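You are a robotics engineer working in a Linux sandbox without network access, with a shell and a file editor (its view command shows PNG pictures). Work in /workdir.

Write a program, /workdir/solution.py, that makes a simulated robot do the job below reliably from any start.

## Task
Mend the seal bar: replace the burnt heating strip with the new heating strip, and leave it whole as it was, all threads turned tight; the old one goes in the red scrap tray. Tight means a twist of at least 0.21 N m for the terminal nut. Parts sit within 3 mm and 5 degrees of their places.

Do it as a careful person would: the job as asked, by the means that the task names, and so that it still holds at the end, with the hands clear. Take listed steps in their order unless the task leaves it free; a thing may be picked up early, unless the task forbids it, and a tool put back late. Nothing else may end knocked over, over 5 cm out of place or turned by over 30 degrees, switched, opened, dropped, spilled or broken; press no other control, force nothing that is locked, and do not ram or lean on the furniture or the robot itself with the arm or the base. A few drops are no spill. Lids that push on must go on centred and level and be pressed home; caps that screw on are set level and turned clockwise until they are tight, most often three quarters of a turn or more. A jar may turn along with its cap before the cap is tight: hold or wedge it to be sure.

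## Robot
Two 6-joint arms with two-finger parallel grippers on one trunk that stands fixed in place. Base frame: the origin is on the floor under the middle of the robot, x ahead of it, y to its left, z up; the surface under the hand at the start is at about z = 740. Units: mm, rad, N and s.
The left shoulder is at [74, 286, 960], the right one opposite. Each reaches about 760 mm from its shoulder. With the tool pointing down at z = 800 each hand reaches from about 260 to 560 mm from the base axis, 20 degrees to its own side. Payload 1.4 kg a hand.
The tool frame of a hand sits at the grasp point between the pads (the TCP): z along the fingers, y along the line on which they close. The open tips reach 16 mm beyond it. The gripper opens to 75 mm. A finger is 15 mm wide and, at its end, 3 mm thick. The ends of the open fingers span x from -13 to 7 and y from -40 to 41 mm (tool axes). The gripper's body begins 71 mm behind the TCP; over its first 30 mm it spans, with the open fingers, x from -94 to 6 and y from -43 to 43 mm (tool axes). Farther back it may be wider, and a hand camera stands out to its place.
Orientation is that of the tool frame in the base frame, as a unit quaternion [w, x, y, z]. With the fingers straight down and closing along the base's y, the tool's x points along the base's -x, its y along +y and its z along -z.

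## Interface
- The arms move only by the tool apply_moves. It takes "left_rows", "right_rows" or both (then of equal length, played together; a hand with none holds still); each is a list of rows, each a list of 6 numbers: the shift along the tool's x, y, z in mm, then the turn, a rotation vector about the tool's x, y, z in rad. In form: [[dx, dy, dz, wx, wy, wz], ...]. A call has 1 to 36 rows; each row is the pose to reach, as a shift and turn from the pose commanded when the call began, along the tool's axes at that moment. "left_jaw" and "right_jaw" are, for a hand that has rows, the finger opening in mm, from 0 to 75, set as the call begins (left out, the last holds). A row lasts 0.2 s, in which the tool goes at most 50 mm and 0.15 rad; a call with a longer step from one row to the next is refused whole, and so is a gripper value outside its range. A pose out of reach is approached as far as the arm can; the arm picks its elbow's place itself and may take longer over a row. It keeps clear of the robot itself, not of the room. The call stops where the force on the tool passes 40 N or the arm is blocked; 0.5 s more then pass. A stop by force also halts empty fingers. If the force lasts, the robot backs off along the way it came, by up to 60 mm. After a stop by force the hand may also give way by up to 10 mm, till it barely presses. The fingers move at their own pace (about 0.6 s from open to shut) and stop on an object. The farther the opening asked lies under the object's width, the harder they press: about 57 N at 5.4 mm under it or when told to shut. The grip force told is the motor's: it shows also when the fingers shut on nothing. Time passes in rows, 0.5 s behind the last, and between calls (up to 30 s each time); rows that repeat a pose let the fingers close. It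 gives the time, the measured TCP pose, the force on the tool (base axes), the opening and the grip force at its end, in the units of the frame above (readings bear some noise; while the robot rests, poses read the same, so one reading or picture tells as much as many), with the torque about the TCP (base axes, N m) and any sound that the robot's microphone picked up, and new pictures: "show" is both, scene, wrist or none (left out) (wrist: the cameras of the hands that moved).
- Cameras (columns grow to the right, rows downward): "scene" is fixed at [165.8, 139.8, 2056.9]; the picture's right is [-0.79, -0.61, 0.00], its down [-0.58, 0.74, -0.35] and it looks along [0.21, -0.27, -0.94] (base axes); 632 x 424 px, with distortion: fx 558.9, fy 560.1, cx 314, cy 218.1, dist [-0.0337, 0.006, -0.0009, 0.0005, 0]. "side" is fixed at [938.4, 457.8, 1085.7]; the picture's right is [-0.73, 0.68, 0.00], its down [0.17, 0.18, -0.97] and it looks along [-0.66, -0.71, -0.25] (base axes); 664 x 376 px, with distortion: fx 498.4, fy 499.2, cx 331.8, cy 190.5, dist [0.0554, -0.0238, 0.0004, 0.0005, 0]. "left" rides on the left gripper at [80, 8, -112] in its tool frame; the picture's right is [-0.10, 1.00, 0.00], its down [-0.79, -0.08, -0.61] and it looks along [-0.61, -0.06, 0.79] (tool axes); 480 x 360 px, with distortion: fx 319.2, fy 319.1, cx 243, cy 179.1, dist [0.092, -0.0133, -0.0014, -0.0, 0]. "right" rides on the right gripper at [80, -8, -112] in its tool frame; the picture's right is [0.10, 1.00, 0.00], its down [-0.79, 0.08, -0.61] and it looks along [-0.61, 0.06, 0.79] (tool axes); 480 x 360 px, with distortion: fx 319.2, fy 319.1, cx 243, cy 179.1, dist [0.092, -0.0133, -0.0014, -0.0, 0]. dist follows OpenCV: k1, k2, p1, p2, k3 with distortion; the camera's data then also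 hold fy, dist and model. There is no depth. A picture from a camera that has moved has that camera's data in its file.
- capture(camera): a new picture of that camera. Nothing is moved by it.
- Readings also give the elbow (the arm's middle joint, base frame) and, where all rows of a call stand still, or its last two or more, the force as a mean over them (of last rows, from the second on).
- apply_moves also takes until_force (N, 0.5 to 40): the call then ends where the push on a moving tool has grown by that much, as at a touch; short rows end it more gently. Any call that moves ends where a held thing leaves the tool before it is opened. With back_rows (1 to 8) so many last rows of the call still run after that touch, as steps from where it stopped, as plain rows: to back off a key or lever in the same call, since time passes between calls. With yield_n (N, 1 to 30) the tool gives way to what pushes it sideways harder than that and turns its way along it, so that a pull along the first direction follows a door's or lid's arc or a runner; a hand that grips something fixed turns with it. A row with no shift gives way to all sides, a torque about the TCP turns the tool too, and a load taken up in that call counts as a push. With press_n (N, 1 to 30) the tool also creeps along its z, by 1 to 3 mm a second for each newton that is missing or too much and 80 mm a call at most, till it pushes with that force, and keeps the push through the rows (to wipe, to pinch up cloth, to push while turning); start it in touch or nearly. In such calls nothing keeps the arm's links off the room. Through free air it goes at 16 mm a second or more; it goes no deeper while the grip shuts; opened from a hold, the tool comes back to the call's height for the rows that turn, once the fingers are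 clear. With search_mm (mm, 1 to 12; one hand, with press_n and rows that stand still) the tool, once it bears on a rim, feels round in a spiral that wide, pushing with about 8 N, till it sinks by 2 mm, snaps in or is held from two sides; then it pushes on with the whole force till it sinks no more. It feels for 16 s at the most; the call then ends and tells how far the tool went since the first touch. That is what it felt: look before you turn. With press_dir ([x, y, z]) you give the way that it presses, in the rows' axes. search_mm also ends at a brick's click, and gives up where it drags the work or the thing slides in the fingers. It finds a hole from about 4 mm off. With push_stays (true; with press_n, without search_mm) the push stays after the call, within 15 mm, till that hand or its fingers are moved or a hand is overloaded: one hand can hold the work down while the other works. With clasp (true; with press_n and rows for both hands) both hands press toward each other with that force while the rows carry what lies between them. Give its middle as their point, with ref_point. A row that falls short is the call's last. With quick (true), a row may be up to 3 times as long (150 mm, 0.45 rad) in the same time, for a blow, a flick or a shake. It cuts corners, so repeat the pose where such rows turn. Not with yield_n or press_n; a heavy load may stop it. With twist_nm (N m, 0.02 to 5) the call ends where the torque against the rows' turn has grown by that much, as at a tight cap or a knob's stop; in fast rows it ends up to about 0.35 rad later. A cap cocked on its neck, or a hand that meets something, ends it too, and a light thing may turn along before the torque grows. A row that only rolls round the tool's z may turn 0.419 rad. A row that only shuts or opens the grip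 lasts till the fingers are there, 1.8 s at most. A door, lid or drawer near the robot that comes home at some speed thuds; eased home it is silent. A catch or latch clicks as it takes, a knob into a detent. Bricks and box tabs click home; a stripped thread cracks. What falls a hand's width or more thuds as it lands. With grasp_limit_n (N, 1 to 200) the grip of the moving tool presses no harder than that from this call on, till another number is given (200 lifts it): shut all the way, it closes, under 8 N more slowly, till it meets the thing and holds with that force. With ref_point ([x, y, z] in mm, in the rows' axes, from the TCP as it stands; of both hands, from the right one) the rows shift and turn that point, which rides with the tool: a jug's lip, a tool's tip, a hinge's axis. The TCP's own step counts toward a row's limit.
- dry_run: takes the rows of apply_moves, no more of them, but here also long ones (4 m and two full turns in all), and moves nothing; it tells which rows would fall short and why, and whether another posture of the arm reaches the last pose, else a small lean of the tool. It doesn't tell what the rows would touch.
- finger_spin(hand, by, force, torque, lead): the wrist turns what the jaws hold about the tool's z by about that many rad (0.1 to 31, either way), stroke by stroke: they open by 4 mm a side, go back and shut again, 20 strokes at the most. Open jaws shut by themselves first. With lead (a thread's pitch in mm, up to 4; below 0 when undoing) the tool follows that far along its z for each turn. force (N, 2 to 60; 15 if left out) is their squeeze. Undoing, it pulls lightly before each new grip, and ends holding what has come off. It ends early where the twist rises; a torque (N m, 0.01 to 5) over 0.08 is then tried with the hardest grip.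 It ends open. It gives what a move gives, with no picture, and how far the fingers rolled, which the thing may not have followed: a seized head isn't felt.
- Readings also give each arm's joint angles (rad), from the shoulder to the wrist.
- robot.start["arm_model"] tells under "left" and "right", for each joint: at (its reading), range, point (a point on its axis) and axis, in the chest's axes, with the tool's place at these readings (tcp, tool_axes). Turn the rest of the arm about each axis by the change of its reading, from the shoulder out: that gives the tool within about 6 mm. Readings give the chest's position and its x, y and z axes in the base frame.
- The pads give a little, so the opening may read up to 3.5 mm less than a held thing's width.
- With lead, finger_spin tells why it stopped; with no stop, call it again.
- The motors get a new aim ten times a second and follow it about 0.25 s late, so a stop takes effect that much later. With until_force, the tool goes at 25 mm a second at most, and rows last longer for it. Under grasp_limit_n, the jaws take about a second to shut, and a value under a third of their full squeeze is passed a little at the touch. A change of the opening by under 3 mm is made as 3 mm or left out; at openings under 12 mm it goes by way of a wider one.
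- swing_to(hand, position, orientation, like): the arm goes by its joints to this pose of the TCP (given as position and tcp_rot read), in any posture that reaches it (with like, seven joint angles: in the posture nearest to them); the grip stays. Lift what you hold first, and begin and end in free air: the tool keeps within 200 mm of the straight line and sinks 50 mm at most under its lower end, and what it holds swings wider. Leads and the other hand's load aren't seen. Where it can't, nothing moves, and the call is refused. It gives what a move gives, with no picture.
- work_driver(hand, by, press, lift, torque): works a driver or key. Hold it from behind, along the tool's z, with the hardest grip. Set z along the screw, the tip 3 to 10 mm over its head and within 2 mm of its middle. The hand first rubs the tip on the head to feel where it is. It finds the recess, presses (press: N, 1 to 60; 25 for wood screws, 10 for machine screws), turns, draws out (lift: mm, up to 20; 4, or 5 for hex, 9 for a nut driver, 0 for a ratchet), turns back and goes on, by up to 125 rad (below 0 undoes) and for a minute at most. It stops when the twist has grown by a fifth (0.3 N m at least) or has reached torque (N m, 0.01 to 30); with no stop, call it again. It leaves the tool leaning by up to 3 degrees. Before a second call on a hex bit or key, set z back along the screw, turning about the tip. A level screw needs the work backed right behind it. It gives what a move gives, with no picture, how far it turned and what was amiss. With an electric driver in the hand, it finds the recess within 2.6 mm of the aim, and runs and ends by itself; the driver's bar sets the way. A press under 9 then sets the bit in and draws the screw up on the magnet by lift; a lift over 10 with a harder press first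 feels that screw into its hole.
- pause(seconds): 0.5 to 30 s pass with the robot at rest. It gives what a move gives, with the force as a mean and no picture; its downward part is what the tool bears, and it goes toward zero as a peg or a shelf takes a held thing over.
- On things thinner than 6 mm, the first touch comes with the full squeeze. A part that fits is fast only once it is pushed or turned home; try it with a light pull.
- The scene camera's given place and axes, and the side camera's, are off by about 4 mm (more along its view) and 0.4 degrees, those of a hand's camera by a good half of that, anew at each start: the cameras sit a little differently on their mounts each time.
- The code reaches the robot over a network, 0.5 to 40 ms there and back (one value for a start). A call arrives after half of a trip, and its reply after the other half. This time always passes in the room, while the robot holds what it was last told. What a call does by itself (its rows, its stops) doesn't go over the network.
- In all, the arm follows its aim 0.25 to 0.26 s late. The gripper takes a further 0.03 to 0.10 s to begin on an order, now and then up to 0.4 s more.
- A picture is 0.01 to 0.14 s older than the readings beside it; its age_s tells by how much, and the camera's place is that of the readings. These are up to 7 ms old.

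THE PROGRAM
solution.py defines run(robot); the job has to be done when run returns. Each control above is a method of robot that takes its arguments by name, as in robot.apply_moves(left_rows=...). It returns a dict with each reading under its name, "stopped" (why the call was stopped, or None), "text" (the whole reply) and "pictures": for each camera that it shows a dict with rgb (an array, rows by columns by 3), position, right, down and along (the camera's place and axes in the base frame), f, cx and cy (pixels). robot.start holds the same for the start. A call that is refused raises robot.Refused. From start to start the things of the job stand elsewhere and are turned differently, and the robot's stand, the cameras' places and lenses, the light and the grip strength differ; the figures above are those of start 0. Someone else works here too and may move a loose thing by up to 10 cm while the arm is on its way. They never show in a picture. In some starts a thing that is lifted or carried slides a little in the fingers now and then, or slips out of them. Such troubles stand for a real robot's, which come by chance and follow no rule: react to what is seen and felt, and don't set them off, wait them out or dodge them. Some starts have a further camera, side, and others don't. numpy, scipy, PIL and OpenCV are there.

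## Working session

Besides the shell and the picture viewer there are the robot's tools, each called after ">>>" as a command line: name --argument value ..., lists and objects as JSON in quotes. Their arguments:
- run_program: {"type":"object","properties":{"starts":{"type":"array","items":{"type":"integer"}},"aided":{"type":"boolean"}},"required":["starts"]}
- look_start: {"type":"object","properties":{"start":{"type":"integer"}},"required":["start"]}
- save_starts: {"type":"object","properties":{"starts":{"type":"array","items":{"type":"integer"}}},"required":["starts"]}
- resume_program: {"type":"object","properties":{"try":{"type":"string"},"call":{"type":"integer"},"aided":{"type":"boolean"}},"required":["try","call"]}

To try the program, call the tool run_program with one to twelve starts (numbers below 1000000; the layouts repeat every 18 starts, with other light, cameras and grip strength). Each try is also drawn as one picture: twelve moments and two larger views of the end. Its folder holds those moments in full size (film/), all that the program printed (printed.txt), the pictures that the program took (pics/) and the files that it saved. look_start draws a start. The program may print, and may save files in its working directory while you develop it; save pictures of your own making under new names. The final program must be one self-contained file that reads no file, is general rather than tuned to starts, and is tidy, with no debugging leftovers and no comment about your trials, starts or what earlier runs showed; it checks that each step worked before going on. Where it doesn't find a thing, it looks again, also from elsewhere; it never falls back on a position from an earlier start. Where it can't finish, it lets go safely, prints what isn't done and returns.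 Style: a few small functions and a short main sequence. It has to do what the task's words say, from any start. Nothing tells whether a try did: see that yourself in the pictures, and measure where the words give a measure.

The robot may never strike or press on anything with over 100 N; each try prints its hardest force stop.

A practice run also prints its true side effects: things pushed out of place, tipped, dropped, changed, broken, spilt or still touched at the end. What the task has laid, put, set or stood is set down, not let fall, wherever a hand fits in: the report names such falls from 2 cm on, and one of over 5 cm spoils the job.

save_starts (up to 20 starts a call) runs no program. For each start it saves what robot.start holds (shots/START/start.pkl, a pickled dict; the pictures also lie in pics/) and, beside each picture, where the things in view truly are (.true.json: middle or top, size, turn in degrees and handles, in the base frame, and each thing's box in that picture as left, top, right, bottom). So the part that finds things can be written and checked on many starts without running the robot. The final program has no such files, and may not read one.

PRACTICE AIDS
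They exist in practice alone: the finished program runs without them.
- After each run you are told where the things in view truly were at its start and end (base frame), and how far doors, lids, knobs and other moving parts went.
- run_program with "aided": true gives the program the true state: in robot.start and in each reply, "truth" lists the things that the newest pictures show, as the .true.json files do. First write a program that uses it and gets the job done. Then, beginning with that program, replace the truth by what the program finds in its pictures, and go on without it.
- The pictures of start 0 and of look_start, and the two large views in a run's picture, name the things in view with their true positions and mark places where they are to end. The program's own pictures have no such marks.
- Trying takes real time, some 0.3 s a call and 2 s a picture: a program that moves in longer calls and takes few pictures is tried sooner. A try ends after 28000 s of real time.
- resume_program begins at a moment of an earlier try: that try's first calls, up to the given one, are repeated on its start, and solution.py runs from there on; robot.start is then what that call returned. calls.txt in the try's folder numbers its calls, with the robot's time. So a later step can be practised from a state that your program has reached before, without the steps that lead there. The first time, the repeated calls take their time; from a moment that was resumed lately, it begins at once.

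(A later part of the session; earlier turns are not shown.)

```bash
cd /workdir/dev && sed -n 400,790p main.py
```

```text
    BY_POSTURE = np.r_[np.radians([0.15, 0.3, 0.3, 0.4, 0.4, 0.4]), np.zeros(6)] ** 2
    PASSING = np.r_[np.radians([0.1, 0.08, 0.08, 0.15, 0.25, 0.25]), np.zeros(6)] ** 2

    def __init__(self):
        self.states, self.errors, self.noises = [np.zeros((0, 6)), np.zeros(0), np.zeros((0, 6, 12))], [], []
        self.inverse, self.weights = np.zeros((0, 0)), np.zeros(0)

    def kinship(self, a, b):
        apart = ((a[0][:, None] - b[0]) ** 2).sum(2)[..., None]
        fresh = 0.7 ** np.abs(a[1][:, None] - b[1])[..., None]
        shared = self.FIXED + self.BY_POSTURE * np.exp(-apart) + self.PASSING * np.exp(-10 * apart) * fresh
        blocks = (a[2][:, None] * shared[:, :, None]) @ b[2].transpose(0, 2, 1)
        return blocks.transpose(0, 2, 1, 3).reshape(6 * len(a[0]), 6 * len(b[0]))

    def mean(self, state):
        return self.kinship(state, self.states) @ self.weights

    def doubt(self, state):
        k = self.kinship(state, self.states)
        return self.kinship(state, state) - k @ self.inverse @ k.T

    def learn(self, state, error, noise):
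        self.states = [np.concatenate(pair)[-120:] for pair in zip(self.states, state)]
        self.errors, self.noises = [*self.errors, error][-120:], [*self.noises, noise][-120:]
        self.inverse = inv(self.kinship(self.states, self.states) + block_diag(*self.noises))
        self.weights = self.inverse @ np.concatenate(self.errors)


class Arm:
    """One arm. Its goals are true poses of the tool; it allows for the errors of its readings and for friction."""
    JOINTS = [0, 1, 3, 4, 5, 6]
    PLAY = 0.003    # backlash of the first joint

    def __init__(self, robot, side, waiting):
        start, model = robot.start, robot.start["arm_model"][side]
        chest = pose(start["chest position"], Rotation.from_matrix(np.transpose(start["chest axes"])).as_matrix())
        self.robot, self.side, self.waiting = robot, side, waiting
        self.zero, self.limits, axes, points = (np.array(model[k])[self.JOINTS] for k in ("at", "range", "axis", "point"))
        self.axes, self.points = unit(axes @ chest[:3, :3].T), carry(chest, points)
        self.tool = chest @ pose(model["tcp"], Rotation.from_matrix(np.transpose(model["tool_axes"])).as_matrix())
        self.errors, self.moves, self.bias, self.link = Errors(), 0, np.zeros(6), self.zero[0]
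        self.load = self.width = self.hold = self.gripped = self.aside = self.view = None
        self.aim = self.read(start)
        self.mount = inv(self.where()) @ View(start["pictures"][side]).place

    def chain(self, q):
        """The tool's pose as read at the joint angles q, and its Jacobian."""
        T, axes, points = np.eye(4), [], []
        for axis, point, R in zip(self.axes, self.points, Rotation.from_rotvec(self.axes * (q - self.zero)[:, None]).as_matrix()):
            axes.append(T[:3, :3] @ axis)
            points.append(carry(T, point))
            T = T @ pose(point - R @ point, R)
        T = T @ self.tool
        return T, np.c_[np.cross(axes, T[:3, 3] - np.array(points)), axes].T

    def solve(self, goal, q, rounds=30):
        """Joint angles near q at which the tool is read at the goal, and by how much they miss it."""
        scale = np.array([1, 1, 1, 200, 200, 200.0])
        for _ in range(rounds):
            T, J = self.chain(q)
            miss, J = gap(goal, T) * scale, J * scale[:, None]
            if norm(miss) < 0.02:
                break
            step = np.linalg.solve(J.T @ J + 9 * np.eye(6), J.T @ miss)
            q = np.clip(q + step * min(1, 0.5 / np.abs(step).max()), *self.limits.T)
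            q[2] = max(q[2], 0.3)
        return q, norm(miss)

    def bearing(self, p):
        return np.arctan2(p[1] - self.points[0, 1], p[0] - self.points[0, 0])

    def strain(self, T, heights):
        """How badly a pose of the tool suits the arm: stretched, twisted, near the robot or near other things."""
        corners = carry(T, [(97, 0, -111), (6, 50, -70), (6, -50, -70), (-94, 35, -56), (-94, -35, -56)])
        bearing = self.bearing(T[:3, 3])
        backwards = (flat(yaw=-bearing) @ T)[1, 1] < -0.3
        far = norm(carry(T, (0, 0, -200))[:2] - self.points[0, :2]) > 540
        if backwards or far or T[0, 3] < BEAM[0] + 15 or (corners[:, ::2] < BEAM).all(1).any():
            return np.inf
        q, miss = self.solve(T, np.array([bearing * self.axes[0, 2], 0.6, 1.4, 1.0, np.pi / 2, 0]), 12)
        if miss > 0.5 or (np.abs(q[:, None] - self.limits) < 0.17).any():
            return np.inf
        cramped = any(p[2] < heights[cell_of(p)] + 5 for p in corners)
        return 6 * max(0, 1.2 - q[2]) ** 2 + 0.15 * q[5] ** 2 + (max(0, 260 - T[0, 3]) / 70) ** 2 + 3 * cramped

    def effort(self, T, heights):
        """The strain of working at a pose and of hovering over it."""
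        strain = self.strain(T, heights)
        return strain if strain == np.inf else strain + 0.3 * min(15, self.strain(up(T, TABLE + CARRY + 25 - T[2, 3]), heights))

    def read(self, reply):
        """Takes in the readings of a reply and gives the angles of the motors."""
        def get(name):
            return np.array(reply[f"{self.side}_{name}"], float)
        T = pose(get("position"), Rotation.from_quat(np.roll(get("tcp_rot"), -1)).as_matrix())
        motors = self.solve(T, get("joint angles")[self.JOINTS])[0]
        self.link = np.clip(self.link, motors[0] - self.PLAY, motors[0] + self.PLAY)
        self.q, self.opening, self.twist = np.r_[self.link, motors[1:]], float(get("opening")), get("moment")[2]
        self.place_load()
        return motors

    def state(self, q):
        T, J = self.chain(q)
        return q[None], np.array([self.moves]), np.c_[J, levered(T[:3, 3] - [400, 0, TABLE])][None]

    def where(self):
        return nudge(self.chain(self.q)[0], self.errors.mean(self.state(self.q)))

    def place_load(self):
        if self.load:
            self.load.place = self.where() @ self.hold

    def holds(self):
        return self.load is not None and abs(self.opening - self.width) < 4

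    def unload(self, place):
        """Notes that the load now rests at the place, and gives it."""
        part, self.load = self.load, None
        part.place, part.astray = place, False
        return part

    def holding(self, place, z=0.0, spot=(0, 0), rise=0.0, sway=0.0):
        """The pose of the tool that has the load z over a place and at a spot along that place's axes. The far end of a
        long load is higher by `rise` and to the side by `sway`."""
        tail = self.load.tail
        turn = np.array([0, -rise, sway]) / (2 * tail or np.inf)
        return up(place, z) @ pose((spot[0] - tail, spot[1], 0), turn) @ flat(tail) @ inv(self.hold)

    def hand(self):
        T = self.where()
        return [Part("finger", FINGERS[s], T @ flat(y=s * self.opening / 2)) for s in ENDS] + [Part("palm", PALM, T)]

    def track(self, goals, pace):
        """The joint angles along a way through the goals that curves round the shoulder."""
        T, q, path, shoulder = self.where(), self.q, [], self.points[0]
        for goal in goals:
            a, b, v = self.bearing(T[:3, 3]), self.bearing(goal[:3, 3]), gap(goal, T)
            start, end = inv(flat(*shoulder, a)) @ T, inv(flat(*shoulder, b)) @ goal
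            count = int(max(norm(v[:3]) / pace, norm(v[3:]) / 0.14)) + 1
            for k in np.arange(1, count + 1) / count:
                point = flat(*shoulder, a + (b - a) * k) @ nudge(start, gap(end, start) * k)
                for _ in range(2):
                    q, miss = self.solve(nudge(point, -self.errors.mean(self.state(q))), q)
                if miss > 25:
                    raise Mishap(f"the {self.side} arm cannot reach its goal")
                path.append(q)
            T = goal
        return path

    def led(self, path):
        """Adds to each joint the lead that its friction asks for."""
        reach = norm(self.where()[:2, 3] - self.points[0, :2])
        slack = np.array([6.5, 3 + 0.025 * reach, 7, 5, 5.7, 5.3]) * 1e-3
        lead, aims = np.clip(self.aim - self.bias - self.q, -slack, slack), []
        for before, q in zip([self.q] + path, path):
            lead = np.clip(lead + (q - before) / 0.0015 * slack, -slack, slack)
            aims.append(q + lead + self.bias)
        return aims

    def split(self, a, b):
        v = gap(self.chain(a)[0], self.chain(b)[0])
        if norm(v[:3]) < 48 and norm(v[3:]) < 0.148:
            return [b]
        return self.split(a, (a + b) / 2) + self.split((a + b) / 2, b)

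    def send(self, aims, **options):
        """Plays the aims of the joints as rows. Gives why they were stopped, if they were."""
        steps = [q for a, b in zip([self.aim] + aims, aims) for q in self.split(a, b)]
        for first in range(0, len(steps), 36):
            back, batch = inv(self.chain(self.aim)[0]), steps[first:first + 36]
            rows = [gap(back @ self.chain(q)[0], np.eye(4)).round(7).tolist() for q in batch]
            reply = self.robot.apply_moves(**{f"{self.side}_rows": rows}, **options)
            for q in [] if reply["stopped"] else batch:
                self.link = np.clip(self.link, q[0] - 2 * self.PLAY, q[0] + 2 * self.PLAY)
            self.moves += 1
            motors = self.read(reply)
            self.aim = motors if reply["stopped"] else batch[-1]
            if reply["stopped"]:
                return reply["stopped"]
        return None

    def move(self, *goals, pace=35.0, jaw=None, twist=None):
        """Sets the fingers, if asked to, and then passes through the goals. Only a given twist may cut that short."""
        path, options = self.track(goals, pace), {}
        if jaw is not None:
            options[f"{self.side}_jaw"] = float(jaw)
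        if twist:
            options["twist_nm"] = twist
        stopped = self.send([self.aim] * (jaw is not None) + self.led(path), **options)
        if stopped and not twist:
            raise Mishap(stopped)
        return path

    def goto(self, *goals, **options):
        """A move through free air, from which the arm also learns how it sags."""
        before = self.q
        target = self.move(*goals, **options)[-1]
        self.bias += 0.2 * np.clip(target - self.q, -0.006, 0.006) * (np.abs(self.q - before) > 0.004)

    def rise(self, pace=20.0):
        """Straight up, till the fingertips or what they hold can pass over everything on the bench."""
        lowest = self.load.corners()[:, 2].min() if self.load else self.where()[2, 3] - 15
        if lowest < TABLE + CARRY - 5:
            self.move(up(self.where(), TABLE + CARRY - lowest), pace=pace)

    def folded(self, bearing):
        return flat(*self.points[0, :2], 0, bearing) @ pinch((190, 0, TABLE + 250))

    def tuck(self, aside=0.0):
        """Folds the arm up near its shoulder, out of the way of the other arm and of the scene camera."""
        self.rise()
        bearing = self.waiting - aside * np.sign(self.points[0, 1])
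        self.goto(self.folded(self.bearing(self.where()[:3, 3])), self.folded(bearing), pace=45)
        self.aside = aside

    def picture(self):
        """Takes a picture by the hand's camera. The fingertips in the first one tell how the camera sits."""
        self.view = View(self.robot.capture(camera=self.side)["pictures"][self.side], self.where() @ self.mount)
        if not self.errors.errors:
            T, hand = self.where(), self.hand()
            frame = pose(self.view.place[:3, 3], T[:3, :3])
            motion, share, _ = fit(self.view, hand[:2], hand[2:], frame, leeway(2.5, 2.5, 2.5, 0, 0, 0))
            if share > 0.35:
                self.mount = inv(motion @ T) @ self.view.place
                self.view.place = T @ self.mount

    def sight(self, movers, others, doubt, tries=600, least=SEEN):
        """Fits standing parts to the last picture and shares the misfit out between the arm's error and the parts'
        place. Gives the motion that corrects that place, or None if the picture does not show them."""
        T, place, state = self.where(), movers[0].place, self.state(self.q)
        lever = levered(T[:3, 3] - place[:3, 3])
        theirs = lever @ doubt @ lever.T
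        mine = 2 * self.errors.doubt(state) + leeway(0.4, 0.4, 0.4, 0.15, 0.15, 0.15)
        motion, share, info = fit(self.view, movers, others + self.hand(), pose(T[:3, 3]), mine + theirs, tries)
        if share < least:
            return None
        noise = inv(info + inv(leeway(50, 50, 50, 10, 10, 10))) + leeway(0.15, 0.15, 0.15, 0.05, 0.05, 0.05)
        self.errors.learn(state, gap(inv(motion) @ T, self.chain(self.q)[0]), noise + theirs)
        self.place_load()
        self.view.place = self.where() @ self.mount
        free = np.diag(doubt) > np.diag(leeway(0.2, 0.2, 0.2, 0.01, 0.01, 0.01))
        return nudge(place, gap(self.where() @ inv(T) @ motion @ place, place) * free) @ inv(place)

    def sight_load(self, others):
        """Finds how the load sits in the fingers; it may have slid. The pitch of a long load does not show."""
        T, others = self.where(), others + self.hand()
        if not self.holds():
            raise Mishap(f"the {self.load.name} has left the fingers")
        self.load.place = T @ self.gripped
        doubts = leeway(1, 0.4, 0.5, 0.4, 0.4, 0.4), leeway(3, 0.4, 5, 0.5, 0.5 if self.load.tail else 5, 0.5)
        firm, slid = (fit(self.view, [self.load], others, T @ flat(z=12), doubt, 1000) for doubt in doubts)
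        motion, share, _ = slid if slid[1] > firm[1] + 0.15 else firm
        if share > SEEN:
            self.hold = inv(T) @ motion @ self.load.place
            self.gripped = self.hold if motion is slid[0] else self.gripped
        self.place_load()


# ---------------------------------------------------------------- the bench

class Bench:
    """What is on the bench, and what the arms can do with it."""

    def __init__(self, robot):
        self.robot, self.arms = robot, [Arm(robot, "left", 0.0), Arm(robot, "right", -1.45)]
        self.jig, self.bar = Part("jig", JIG), Part("seal bar", BAR)
        self.tray, self.rest = Part("scrap tray", TRAY), Part("strip rest", REST)
        self.new = Part("new strip", NEW_STRIP, span=(338, 14), grips=[((-134, 0, -4), 0)],
                        seat=flat(z=36), rims=(STUD_TOP, SHANK), tail=STUD)
        self.old = Part("burnt strip", OLD_STRIP, span=(338, 14), grips=[((x, 0, -3), 0) for x in (-40, 40, 100)],
                        seat=flat(z=36), tail=STUD)
        self.cover = Part("cover", COVER, falls=[(90, 0), (-90, 0), (180, 0)], span=(288, 22), grips=[((-120, 0, 4), 0)],
                          core=(0, 0, 8), seat=flat(z=27), rims=[40], tail=144)
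        self.clamps = [Part("end clamp", CLAMP, turns=1, falls=[(90, 0), (-90, 0), (180, 0), (0, -90)], span=(39, 26),
                            grips=[((2, 0, 4), 0), ((2, 0, 4), np.pi)], core=(6.5, 0, 7),
                            seat=flat(end * STUD, 0, 40, np.pi * (end > 0)), rims=(STUD_TOP, SHANK)) for end in ENDS]
        self.nuts = [Part("terminal nut", NUT, turns=12, falls=[(0, 35), (0, 90), (0, 180)], span=(28, 28),
                          grips=[((0, 0, 6.5), 0)], core=(0, 0, 10.5),
                          seat=flat(end * STUD, 0, SHANK), rims=[STUD_TOP]) for end in ENDS]
        self.mounted = [self.bar, self.old, self.cover, *self.clamps, *self.nuts]
        self.parts, self.strange = [], np.zeros(MAP.shape[:2])

    def but(self, *parts):
        return [part for part in self.parts if part not in parts]

    def heights(self, *ignored):
        """For each cell of the map, the top of the highest thing within 30 mm; unknown things count as tall."""
        top = TABLE + 100.0 * self.strange
        for part in self.but(*ignored):
            for solid in part.solids:
                corners, inside = carry(part.place, solid.corners), np.zeros(top.shape, np.uint8)
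                cv2.fillConvexPoly(inside, cv2.convexHull(np.int32([cell_of(c)[::-1] for c in corners])), 1)
                top = np.maximum(top, inside * corners[:, 2].max())
        return cv2.dilate(top, cv2.getStructuringElement(cv2.MORPH_ELLIPSE, (2 * int(30 / CELL) + 1,) * 2))

    def tops(self, points, ignored):
        """The height of whatever stands at each of the points."""
        depth = cast(pose((0, 0, TABLE + 5e4), (np.pi, 0, 0)), self.but(ignored), points[:, :2] * (1, -1) / 5e4)[0]
        return TABLE + np.maximum(0, 5e4 - depth)

    def spots(self, part):
        """The places at which a part can lie on a free patch of the bench."""
        room = distance_transform_edt(np.pad(self.heights(part)[1:-1, 1:-1] == TABLE, 1)) * CELL > (3 if part.tail else 14)
        spots = [flat(*p, TABLE, k * np.pi / 8) for p in MAP[::10, ::10][room[::10, ::10]] for k in range(16)]
        line = np.outer(np.linspace(-part.tail, part.tail, 7 if part.tail else 1), (1, 0, 0))
        return [spot for spot in spots if all(room[cell_of(p)] for p in carry(spot, line))]

    # ------------------------------------------------------------ looking

    def overviews(self):
        """Pictures of the whole bench by the scene camera: with the idle arms tucked away, and with them elsewhere."""
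        for aside in (0.0, 0.7, 0.0):
            for arm in self.arms:
                if not arm.load and arm.aside != aside:
                    arm.tuck(aside)
            yield View(self.robot.capture(camera="scene")["pictures"]["scene"])

    def find(self, movers, near=None, view=None, least=0.55):
        """Finds parts anywhere on the bench, or within reach of a place, and gives the picture that showed them.
        A lost part has to bear a closer look."""
        first, places, others = movers[0], [part.place for part in movers], self.but(*movers)
        allowed = MAP[..., 0] > 0 if near is None else norm(MAP - near[:2, 3], axis=2) < 150
        for view in chain([view] if view else [], self.overviews()):
            for worth, motion in sorted(search(view, movers, others, allowed), key=lambda found: -found[0]):
                twins = [p for p in others if p.name == first.name and norm((motion @ places[0] - p.place)[:2, 3]) < 20]
                if worth > least and not twins:
                    with suppress(Mishap):
                        for part in movers:
                            part.place = motion @ part.place
                        if first.lost:
                            self.examine(first)
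                        self.parts = others + movers
                        return view
                    first.place, first.lost = places[0], True
        raise Mishap(f"the {first.name} is not to be seen")

    def survey(self):
        for part in self.mounted:
            part.place = up(part.seat, TABLE)
        self.jig.place, self.tray.place, self.rest.place, self.new.place = (flat(z=TABLE + z) for z in (0, 0, 0, 14))
        view = self.find([self.jig, *self.mounted])
        view = self.find([self.tray], view=view)
        view = self.find([self.new], view=view)
        view = self.find([self.rest], self.new.place, view)
        tones = cv2.medianBlur(np.float32(np.nan_to_num(view.from_above(TABLE), nan=-9)), 3)
        green = (np.abs(tones - tones.mean(2, keepdims=True)).max(2) < 0.07) & (np.abs(tones.mean(2) + 0.1) < 0.5)
        self.strange = cv2.morphologyEx(np.uint8(~green & (self.heights() == TABLE)), cv2.MORPH_OPEN, np.ones((3, 3)))

    def look(self, arm, *targets):
        """Takes a picture by the hand, and by it corrects the arm, the bar, the targets and the load. Tells whether the
        bar was seen clearly."""
        arm.picture()
        mounted, tries = [part for part in self.mounted if part.tail or part not in targets], 600 if arm.errors.errors else 4000
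        clear = arm.sight([self.jig, *mounted], self.but(self.jig, *mounted), loose(0, 0), tries, CLEAR) is not None
        if not arm.errors.errors:
            raise Mishap(f"the {arm.side} hand does not see the jig")
        if clear:
            centred = self.jig.place @ inv(self.bar.place)    # the bar has a little play in its jig
            motion = arm.sight([part.moved(centred) for part in mounted], self.but(*mounted), loose(0.8, 0.3), 0, CLEAR)
            for part in self.mounted if motion is not None else []:
                part.place = motion @ centred @ part.place
        for part in targets:
            swivels = (0, -0.35, 0.35, -0.7, 0.7) if part in self.clamps and part in self.mounted else ()
            self.pin(arm, part, self.doubt(part), [self.bar.place @ part.seat @ flat(yaw=yaw) for yaw in swivels])
        if arm.load:
            arm.sight_load(self.but(arm.load))
        return clear

    def doubt(self, part, mm=4):
        if part in self.mounted and part in self.nuts:
            return leeway(0.5, 0.5, 2, 0, 0, 0)
        if part.astray:
            axes = block_diag(np.eye(3), part.place[:3, :3])
            return axes @ leeway(mm, mm, mm / 2, 8, *((3, 1.5) if part.tail else (8, 8))) @ axes.T
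        return loose(1.5 if part in self.mounted else mm, 10 if part in self.clamps + self.nuts else 0.7)

    def pin(self, arm, part, doubt, guesses=(), least=SEEN):
        """Corrects the place of a part by the hand's last picture, starting from the best of the guesses, if any."""
        others = self.but(part) + arm.hand()
        part.place = max(guesses, default=part.place,
                         key=lambda T: fit(arm.view, [Part(part.name, part.solids, T)], others, pose(T[:3, 3]), doubt)[1])
        motion = arm.sight([part], self.but(part), doubt, 600, least)
        part.lost = motion is None
        if part.lost:
            raise Mishap(f"the {part.name} is not seen at its place")
        part.place = motion @ part.place

    def peer(self, part, points):
        """Looks from some way off at one of some points of a part, at a small part from its side. Gives the arm."""
        def cost(arm, T):
            endwise = 0 if part.tail else 1 - abs(T[:3, 1] @ part.place[:3, 0])
```

```bash
cd /workdir/dev && sed -n 790,1250p main.py
```

```text
            endwise = 0 if part.tail else 1 - abs(T[:3, 1] @ part.place[:3, 0])
            return arm.strain(T, heights) + endwise + 0.6 * (arm.aside is not None)

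        heights = self.heights()
        views = [(arm, pinch(p, arm.bearing(p) + h, lean) @ flat(30, 0, -100))
                 for arm, p, h, lean in product(self.arms, carry(part.place, points), np.linspace(-1.2, 1.2, 5), LEANS[:4])]
        arm, T = min(views, key=lambda view: cost(*view))
        self.use(arm, T[:3, 3])
        arm.goto(T, jaw=45)
        self.look(arm)
        return arm

    def examine(self, part):
        """Finds how a part lies that may have fallen over or onto something."""
        for _ in range(2):
            arm = self.peer(part, [np.add(part.core, (0.85 * end * part.tail, 0, 0)) for end in ENDS])
            below = self.tops(carry(part.place, np.concatenate([solid.edges[:, 0] for solid in part.solids])), part)
            levels = np.unique(np.percentile(below, (10, 60, 97), method="nearest").round())
            middle = flat(*carry(part.place, part.core)[:2], 0, np.arctan2(*part.place[1::-1, 0]))
            ways = [middle @ flat(yaw=k * np.pi / 12) @ rest @ pose(-np.array(part.core))
                    for rest in part.rests for k in range(1 if part.tail else 24)]
            part.astray = levels.max() > TABLE
            self.pin(arm, part, self.doubt(part, 7), [part.resting(way, z) for way in ways for z in levels], CLEAR)

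    def use(self, arm, p):
        """Clears the way for an arm to work at p. The first time, it learns its errors by looking at the jig."""
        self.withdraw(arm)
        arm.rise()
        if arm.aside is not None:
            arm.goto(arm.folded(np.clip(arm.bearing(p) * arm.axes[0, 2], 0, 1) * arm.axes[0, 2]), pace=45, jaw=45)
        arm.aside = None
        if not arm.errors.errors:
            ends = [carry(self.bar.place, (x, 0, 30)) for x in (-130, 130)]
            for lean in LEANS[1:4]:
                end = min(ends, key=lambda e: abs(norm(e[:2] - arm.points[0, :2]) - 430))
                arm.goto(pinch(end, arm.bearing(end), lean) @ flat(z=-130))
                with suppress(Mishap):
                    return self.look(arm)

    # ------------------------------------------------------------ taking and putting

    def jammed(self, part, T):
        """Whether something stands where the open fingertips have to go to take the part."""
        tips = carry(T, [(x, side * (part.width(inv(part.place) @ T) / 2 + 7), 14) for x in (-7, 5) for side in ENDS])
        return (self.tops(tips, part) > np.maximum(tips[:, 2], part.corners()[:, 2].min()) + 2).any()

    def plan(self, part, places):
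        """The arm, the grip, the turn of the part and the one of the places with which it is moved most easily."""
        heights, best = self.heights(part), (np.inf,)
        ways = sorted((norm((T - part.place)[:2, 3]) / 1000 + part.tail * abs(T[:3, 0] @ part.place[:3, 1]) / 35, k)
                      for k, T in enumerate(places))    # a long part had better not be swung round
        for lean, arm, (point, heading) in product(LEANS, self.arms, part.grips):
            grip = pinch(point, heading, lean)
            cost, turn = min(((arm.effort(part.place @ t @ grip, heights), t) for t in part.turns), key=lambda c: c[0])
            cost += lean ** 2 + 0.1 * (arm.aside is not None) + 4 * self.jammed(part, part.place @ turn @ grip)
            for way, k in ways:
                if cost + way >= best[0]:
                    break
                best = min(best, (cost + way + arm.effort(places[k] @ grip, heights), arm, grip, turn, k), key=lambda b: b[0])
        if best[0] == np.inf:
            raise Mishap(f"neither arm can move the {part.name}")
        return best[1:]

    def approach(self, arm, part, grip):
        """Brings the open fingers round the part, looking on the way."""
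        self.use(arm, part.place[:3, 3])
        high, arm.width = up(part.place @ grip @ flat(z=-40), 20), part.width(grip)
        arm.goto(up(high, max(0, TABLE + CARRY + 15 - high[2, 3])), jaw=arm.width + 16)
        self.look(arm, part)
        arm.goto(up(part.place @ grip, 18), pace=20)
        self.look(arm, part)
        arm.goto(part.place @ grip, pace=6)

    def take(self, arm, part, grip):
        self.approach(arm, part, grip)
        arm.move(jaw=0)
        if not -4 < arm.opening - arm.width < 2:
            raise Mishap(f"the fingers missed the {part.name}")
        offset = gap(inv(arm.where()) @ part.place @ grip, np.eye(4)) * [1, 0, 1, 0, 1, 0]
        arm.hold = arm.gripped = nudge(np.eye(4), offset) @ inv(grip)
        arm.load, part.lay = part, part.place
        self.mounted = [other for other in self.mounted if other is not part]
        arm.rise(pace=7)
        self.look(arm)

    def let_go(self, arm, part):
        """Opens the fingers and looks whether the part stays at its place, or how it has tipped."""
        arm.move(arm.where())
        arm.move(up(arm.where(), 25), pace=10, jaw=arm.width + 16)
        if part.fallen():
            self.examine(part)
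        else:
            self.look(arm, part)

    def put(self, arm, support, place):
        """Sets the load down at a place on the support. What has to end under the beam is slid there, tail first."""
        def over(height, slid=1.0):
            goal = support.place @ place
            way = max(0, BEAM[0] + 15 - carry(goal, (-arm.load.tail, 0, 0))[0]) / max(goal[0, 0], 0.5)
            return arm.holding(goal, height, (way * (1 - slid), 0), 25 * (way > 0 and height > 10))

        arm.goto(over(CARRY - 5, 0))
        arm.goto(over(30, 0), pace=20)
        self.look(arm, *[support] * (support is self.tray))
        arm.goto(over(16, 0), over(16), pace=15)
        arm.move(over(10), over(-4), pace=5)
        self.let_go(arm, arm.unload(support.place @ place))

    def offset(self, part, seat):
        """Where a part, or the tail of a long one, is from a seat on the bar."""
        return carry(inv(self.bar.place @ seat) @ part.place, (-part.tail, 0, 0)) + (part.tail, 0, 0)

    def sink(self, arm, seat, at, rim, middle):
        """Taps round a spot till the load sinks below a rim, and gives the spot where it did."""
        for last, spot in zip([TAPS[0], *TAPS] + middle, TAPS + middle):
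            arm.move(at(rim + 3.5, last), at(rim + 3.5, spot), at(rim - 6.5, spot), pace=4)
            if self.offset(arm.load, seat)[2] < rim - 3.7:
                return spot
        raise Mishap(f"the {arm.load.name} does not go on")

    def thread(self, arm, seat):
        """Lowers the load over a stud, or the cover over the strip, down to its seat. A long part goes tail first, as
        the camera shows that end; its far end sways as it sinks, till it catches."""
        part, floor = arm.load, NUT_TURNS * (arm.load in self.nuts)
        top = part.rims[0] + 8

        def at(height, spot=(0, 0), far=None, sway=0.0):
            return arm.holding(self.bar.place @ seat, height, spot, max(top - height, 8) if far is None else far - height, sway)

        arm.goto(at(CARRY + 5 - seat[2, 3]))
        self.look(arm)
        arm.goto(at(top + 8 * (part is self.cover)), pace=12)
        if not self.look(arm):
            raise Mishap("the bar is not seen clearly")
        spot = -0.8 * (inv(self.bar.place @ seat) @ arm.where())[:2, 0]    # a load looks a little farther off than it is
        for rim in part.rims:
            spot = self.sink(arm, seat, at, rim, spot)
        if part.tail:
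            arm.move(*[at(2 + (rim - 8) * 0.8 ** k, spot + (np.sin(1.3 * k), 0), top * (1 - k / 32),
                          5 * np.sin(0.8 * k) * np.sin(0.1 * k) ** 0.5) for k in range(32)])
            arm.move(at(-1.5, spot, far=-1), pace=5)
        else:
            arm.move(at(floor - 4, spot - (2.5 * (part in self.clamps), 0)), pace=3)    # keep a clamp off the cover's end
        self.look(arm)
        if (np.abs(self.offset(part, seat) - (0, 0, floor)) > (4.5, 4, 3.5)).any():
            raise Mishap(f"the {part.name} does not go down")
        self.mounted.append(arm.unload(up(self.bar.place @ seat, floor)))
        if part is self.cover:
            self.centre(arm, seat)
        self.let_go(arm, part)
        if part.tail:
            self.check_far_end(part)

    def centre(self, arm, seat):
        """Slides the cover along the bar till it leaves room for both clamps."""
        for _ in range(4):
            self.look(arm, self.cover)
            miss, before = self.offset(self.cover, seat)[0], arm.where()
            if abs(miss) < 0.8:
                break
            arm.move(pose(-miss * self.cover.place[:3, 0]) @ before)
            self.cover.place = flat(*gap(arm.where(), before)[:2]) @ self.cover.place

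    def check_far_end(self, part):
        level, R = part.place, part.place[:3, :3]
        lever = levered(R[:, 0] * part.tail) @ block_diag(R, R)
        self.pin(self.peer(part, [(part.tail - 10, 0, 0)]), part, lever @ leeway(0.5, 0.5, 0.1, 0, 3, 1) @ lever.T)
        if 2 * part.tail * part.place[2, 0] > 9:
            raise Mishap(f"the far end of the {part.name} is not down")
        part.place = level

    def transfer(self, part, support, places):
        """Moves a part to one of the places on the support."""
        self.retrieve(part)
        arm, grip, turn, k = self.plan(part, [support.place @ place for place in places])
        part.place = part.place @ turn
        if support is not self.bar:
            part.refuge = support, places[k]
        elif part not in self.mounted:
            part.refuge = self.jig, inv(self.jig.place) @ part.place
        self.take(arm, part, grip)
        if support is self.bar:
            self.thread(arm, places[k])
        else:
            self.put(arm, support, places[k])

    def park(self, part):
        """Lays a part on the bench. The cover may also go on the strip rest, on the side that the new strip leaves free."""
        spots = self.spots(part)
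        if part is self.cover:
            side = -np.sign((inv(self.rest.place) @ self.new.place)[1, 3])
            spots += [self.rest.place @ flat(0, 25 * side, 14) @ turn for turn in part.turns]
        self.transfer(part, self.jig, [inv(self.jig.place) @ spot for spot in spots])

    def scrapped(self):
        return not self.old.lost and (np.abs(carry(inv(self.tray.place), self.old.corners())) < (187, 39, 20)).all()

    def scrap(self):
        if not self.scrapped():
            self.transfer(self.old, self.tray, [flat(z=5) @ turn for turn in self.old.turns])
        with suppress(Mishap):
            self.find([self.tray], self.tray.place)
        if not self.scrapped():
            raise Mishap("the burnt strip is not in the tray")

    def refit(self, part):
        self.transfer(part, self.bar, [part.seat @ turn for turn in part.turns])

    # ------------------------------------------------------------ the nuts

    def face(self, nut, way):
        """Brings the hand that can turn the nut farthest round it. Gives the arm and the grips of one stroke, which
        runs anticlockwise for the way 1 and clockwise for -1."""
        heights, options = self.heights(), []
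        nut.place = pose(nut.place[:3, 3])
        for arm, lean in product(self.arms, LEANS):
            grips = [pinch(nut.grips[0][0], arm.bearing(nut.place[:3, 3]) + way * h, lean) for h in np.linspace(-1.2, 1.2, 19)]
            strains = np.array([arm.strain(nut.place @ grip, heights) for grip in grips])
            runs = label(strains < 2.2)[0]
            for run in range(1, runs.max() + 1):
                steps = np.flatnonzero(runs == run)
                options.append((len(steps) / 8 - strains[steps].mean() - lean ** 2, arm, grips[steps[0]:steps[-1] + 1]))
        _, arm, grips = max(options, key=lambda o: o[0], default=(0, None, []))
        if len(grips) < 4:
            raise Mishap("neither arm can turn the nut")
        self.use(arm, nut.place[:3, 3])
        for grip in grips[-1], grips[len(grips) // 2]:
            arm.goto(up(nut.place @ grip, 38), jaw=nut.span[1] + 16)
            self.look(arm, nut)
        self.approach(arm, nut, grips[0])
        return arm, grips

    def stroke(self, arm, nut, grips, push=0.0, **options):
        """Shuts the fingers on the nut and turns it through the grips. Gives by how many turns."""
        before = arm.where()
        arm.move(*[up(nut.place @ grip, -push) for grip in grips[1:]], jaw=0, **options)
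        if not -4 < arm.opening - arm.width < 2:
            raise Mishap("the fingers missed the nut")
        turns = gap(arm.where(), before)[5] / (2 * np.pi)
        nut.place = up(nut.place, turns)
        nut.place[2, 3] = np.clip(nut.place[2, 3], TABLE + nut.seat[2, 3], TABLE + nut.seat[2, 3] + NUT_TURNS)
        return abs(turns)

    def swing_back(self, arm, nut, grips):
        """Opens the fingers and takes them back to the first grip, high enough to miss the clamp."""
        lifts = np.minimum(5, np.minimum(2.5 * np.arange(len(grips)), 1.5 * np.arange(len(grips))[::-1]))
        arm.move(*[up(nut.place @ grip, lift) for grip, lift in zip(grips[::-1], lifts)], jaw=arm.width + 12)

    def nut_height(self, arm, nut, clamp):
        """Lets go of the nut and sees how far it stands over its seat, and how the clamp under it is turned."""
        arm.move(up(arm.where(), 22), pace=10, jaw=arm.width + 16)
        self.look(arm, nut, clamp)
        return nut.place[2, 3] - TABLE - nut.seat[2, 3]

    def unscrew(self, nut, clamp, turns=NUT_TURNS + 0.5):
        arm, grips = self.face(nut, 1)
        done = self.stroke(arm, nut, grips, -0.3)
        while done < turns:
            self.swing_back(arm, nut, grips)
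            done += self.stroke(arm, nut, grips, -0.3)
        if self.nut_height(arm, nut, clamp) < turns - 2.5:
            raise Mishap("the nut has not come up")

    def askew(self, clamp):
        return abs(gap(clamp.place, self.bar.place @ clamp.seat)[5]) > np.radians(3)

    def straighten(self, clamp):
        """Takes a clamp by its lip, beside the nut, and turns it into line with the bar."""
        arm, grip = self.plan(clamp, [self.bar.place @ clamp.seat])[:2]
        self.approach(arm, clamp, flat(17) @ grip)
        clamp.place = self.bar.place @ clamp.seat
        arm.move(clamp.place @ flat(17) @ grip, jaw=0)
        self.let_go(arm, clamp)

    def creep(self, arm, nut, end):
        """Turns on in small steps, up to the grip `end` at most. Once the twist is reached, it adds a little more and
        tells so."""
        def turned(T, angle):
            return pose(nut.place[:3, 3]) @ flat(yaw=-angle) @ pose(-nut.place[:3, 3]) @ T

        T = arm.where()
        while arm.twist < TIGHT:
            if gap(T, nut.place @ end)[5] < 0.04:
                return False
            T = turned(T, 0.06)
            arm.move(T)
        arm.move(turned(T, 0.08))
        arm.move(arm.where())
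        return True

    def tighten(self, nut, clamp):
        if nut.lost and self.offset(nut, nut.seat)[2] > NUT_TURNS - 1:
            self.refit(nut)
        if self.askew(clamp):
            self.unscrew(nut, clamp, 0.3)
            self.straighten(clamp)
        arm, grips = self.face(nut, -1)
        turns, tight = 0.0, False
        while not tight and turns < NUT_TURNS + 3:
            if turns:
                self.swing_back(arm, nut, grips)
            turns += self.stroke(arm, nut, grips, 2.0 if turns < 1.5 else 0.5, twist=0.2)
            tight = self.creep(arm, nut, grips[-1])
        if self.nut_height(arm, nut, clamp) > 2.5 or not tight:
            raise Mishap("the nut has not come tight")
        if self.askew(clamp):
            raise Mishap("the clamp has turned under the nut")

    # ------------------------------------------------------------ mishaps

    def withdraw(self, but=None):
        for arm in self.arms:
            if arm is not but and arm.aside != 0:
                arm.tuck()

    def free_hands(self):
        """Opens the fingers; what they still hold is set down first."""
        for arm in self.arms:
            if arm.holds():
                support, place = arm.load.refuge
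                arm.rise()
                if support.lost:
                    arm.goto(arm.holding(arm.load.lay, TABLE + CARRY - arm.load.lay[2, 3]))
                    support.lost = False
                    self.find([support], support.place)
                self.put(arm, support, place)
            elif arm.aside is None:
                if arm.load:
                    arm.unload(arm.load.lay).lost = True
                arm.move(jaw=max(45, arm.opening))

    def retrieve(self, part):
        """Finds a part that has dropped or was moved, and stands it upright. If it shows nowhere, it is looked for at
        its last place again."""
        if part.lost:
            last, part.place = part.place, flat(z=TABLE)
            self.mounted = [other for other in self.mounted if other is not part]
            try:
                self.find([part], least=0.35)
            except Mishap:
                part.place, part.lost, part.astray = last, False, False
        for _ in range(5):
            if part.fallen() and not part.tail:
                self.tumble(part)
        if part.place[2, 2] < 0.8:
            raise Mishap(f"the {part.name} lies the wrong way up")

    def tumble(self, part):
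        """Moves a fallen part to a free spot, and on the way turns it as far towards upright as the hand can lean."""
        heights, spots, options = self.heights(part), self.spots(part), []
        sides = [(part.place @ flat(yaw=k * np.pi / 6))[:3, 1] for k in range(0, 12, 1 if part in self.nuts else 3)]
        for arm in self.arms:
            efforts = [sum(arm.effort(spot @ pinch((0, 0, 6), 0, t), heights) for t in TILTS[[0, -1]]) for spot in spots]
            for side, before in product([side for side in sides if abs(side[2]) < 0.4], TILTS):
                T = pinch(carry(part.place, part.core) - (0, 0, 4), np.arctan2(-side[0], side[1]), before)
                cost = 0.2 * min(efforts) + arm.effort(T, heights) + 4 * self.jammed(part, T) + 10 * abs(side[2])
                for after in TILTS:
                    goal = spots[np.argmin(efforts)] @ pinch((0, 0, 0), 0, after) @ inv(T) @ part.place
                    options.append((cost + 4 * np.arccos(np.clip(goal[2, 2], -1, 1)), arm, inv(part.place) @ T, goal))
        cost, arm, grip, goal = min(options, key=lambda option: option[0])
        if cost == np.inf:
            raise Mishap(f"neither arm can pick up the {part.name}")
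        part.refuge = self.jig, inv(self.jig.place) @ part.resting(goal, TABLE)
        self.take(arm, part, grip)
        self.put(arm, *part.refuge)

    def persist(self, step, *parts):
        """Does a step. After a mishap it frees the hands and starts the step over."""
        for attempt in range(ATTEMPTS):
            try:
                if attempt:
                    self.free_hands()
                for arm in self.arms if attempt == 2 else []:
                    arm.rise()
                    arm.errors = Errors()
                return step(*parts)
            except Mishap as mishap:
                print(mishap)
        raise Mishap(f"giving up after {ATTEMPTS} attempts")


def steps_of(bench):
    steps = [("find the parts", bench.survey)]
    for nut, clamp in zip(bench.nuts, bench.clamps):
        steps += [("unscrew a nut", bench.unscrew, nut, clamp), ("lay it aside", bench.park, nut)]
    steps += [("take off a clamp", bench.park, clamp) for clamp in bench.clamps]
    steps += [("take off the cover", bench.park, bench.cover), ("scrap the burnt strip", bench.scrap)]
    steps += [("fit the new strip", bench.refit, bench.new), ("put the cover back", bench.refit, bench.cover)]
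    steps += [("put a clamp back", bench.refit, clamp) for clamp in bench.clamps]
    for nut, clamp in zip(bench.nuts, bench.clamps):
        steps += [("put a nut back", bench.refit, nut), ("tighten it", bench.tighten, nut, clamp)]
    return steps


def run(robot):
    bench = Bench(robot)
    steps = steps_of(bench)
    try:
        while steps:
            bench.persist(*steps[0][1:])
            steps.pop(0)
    except (Mishap, robot.Refused) as mishap:
        print(f"{mishap}; not done:", ", ".join(step[0] for step in steps))
    for finish in bench.free_hands, bench.withdraw:
        with suppress(Mishap, robot.Refused):
            finish()
```

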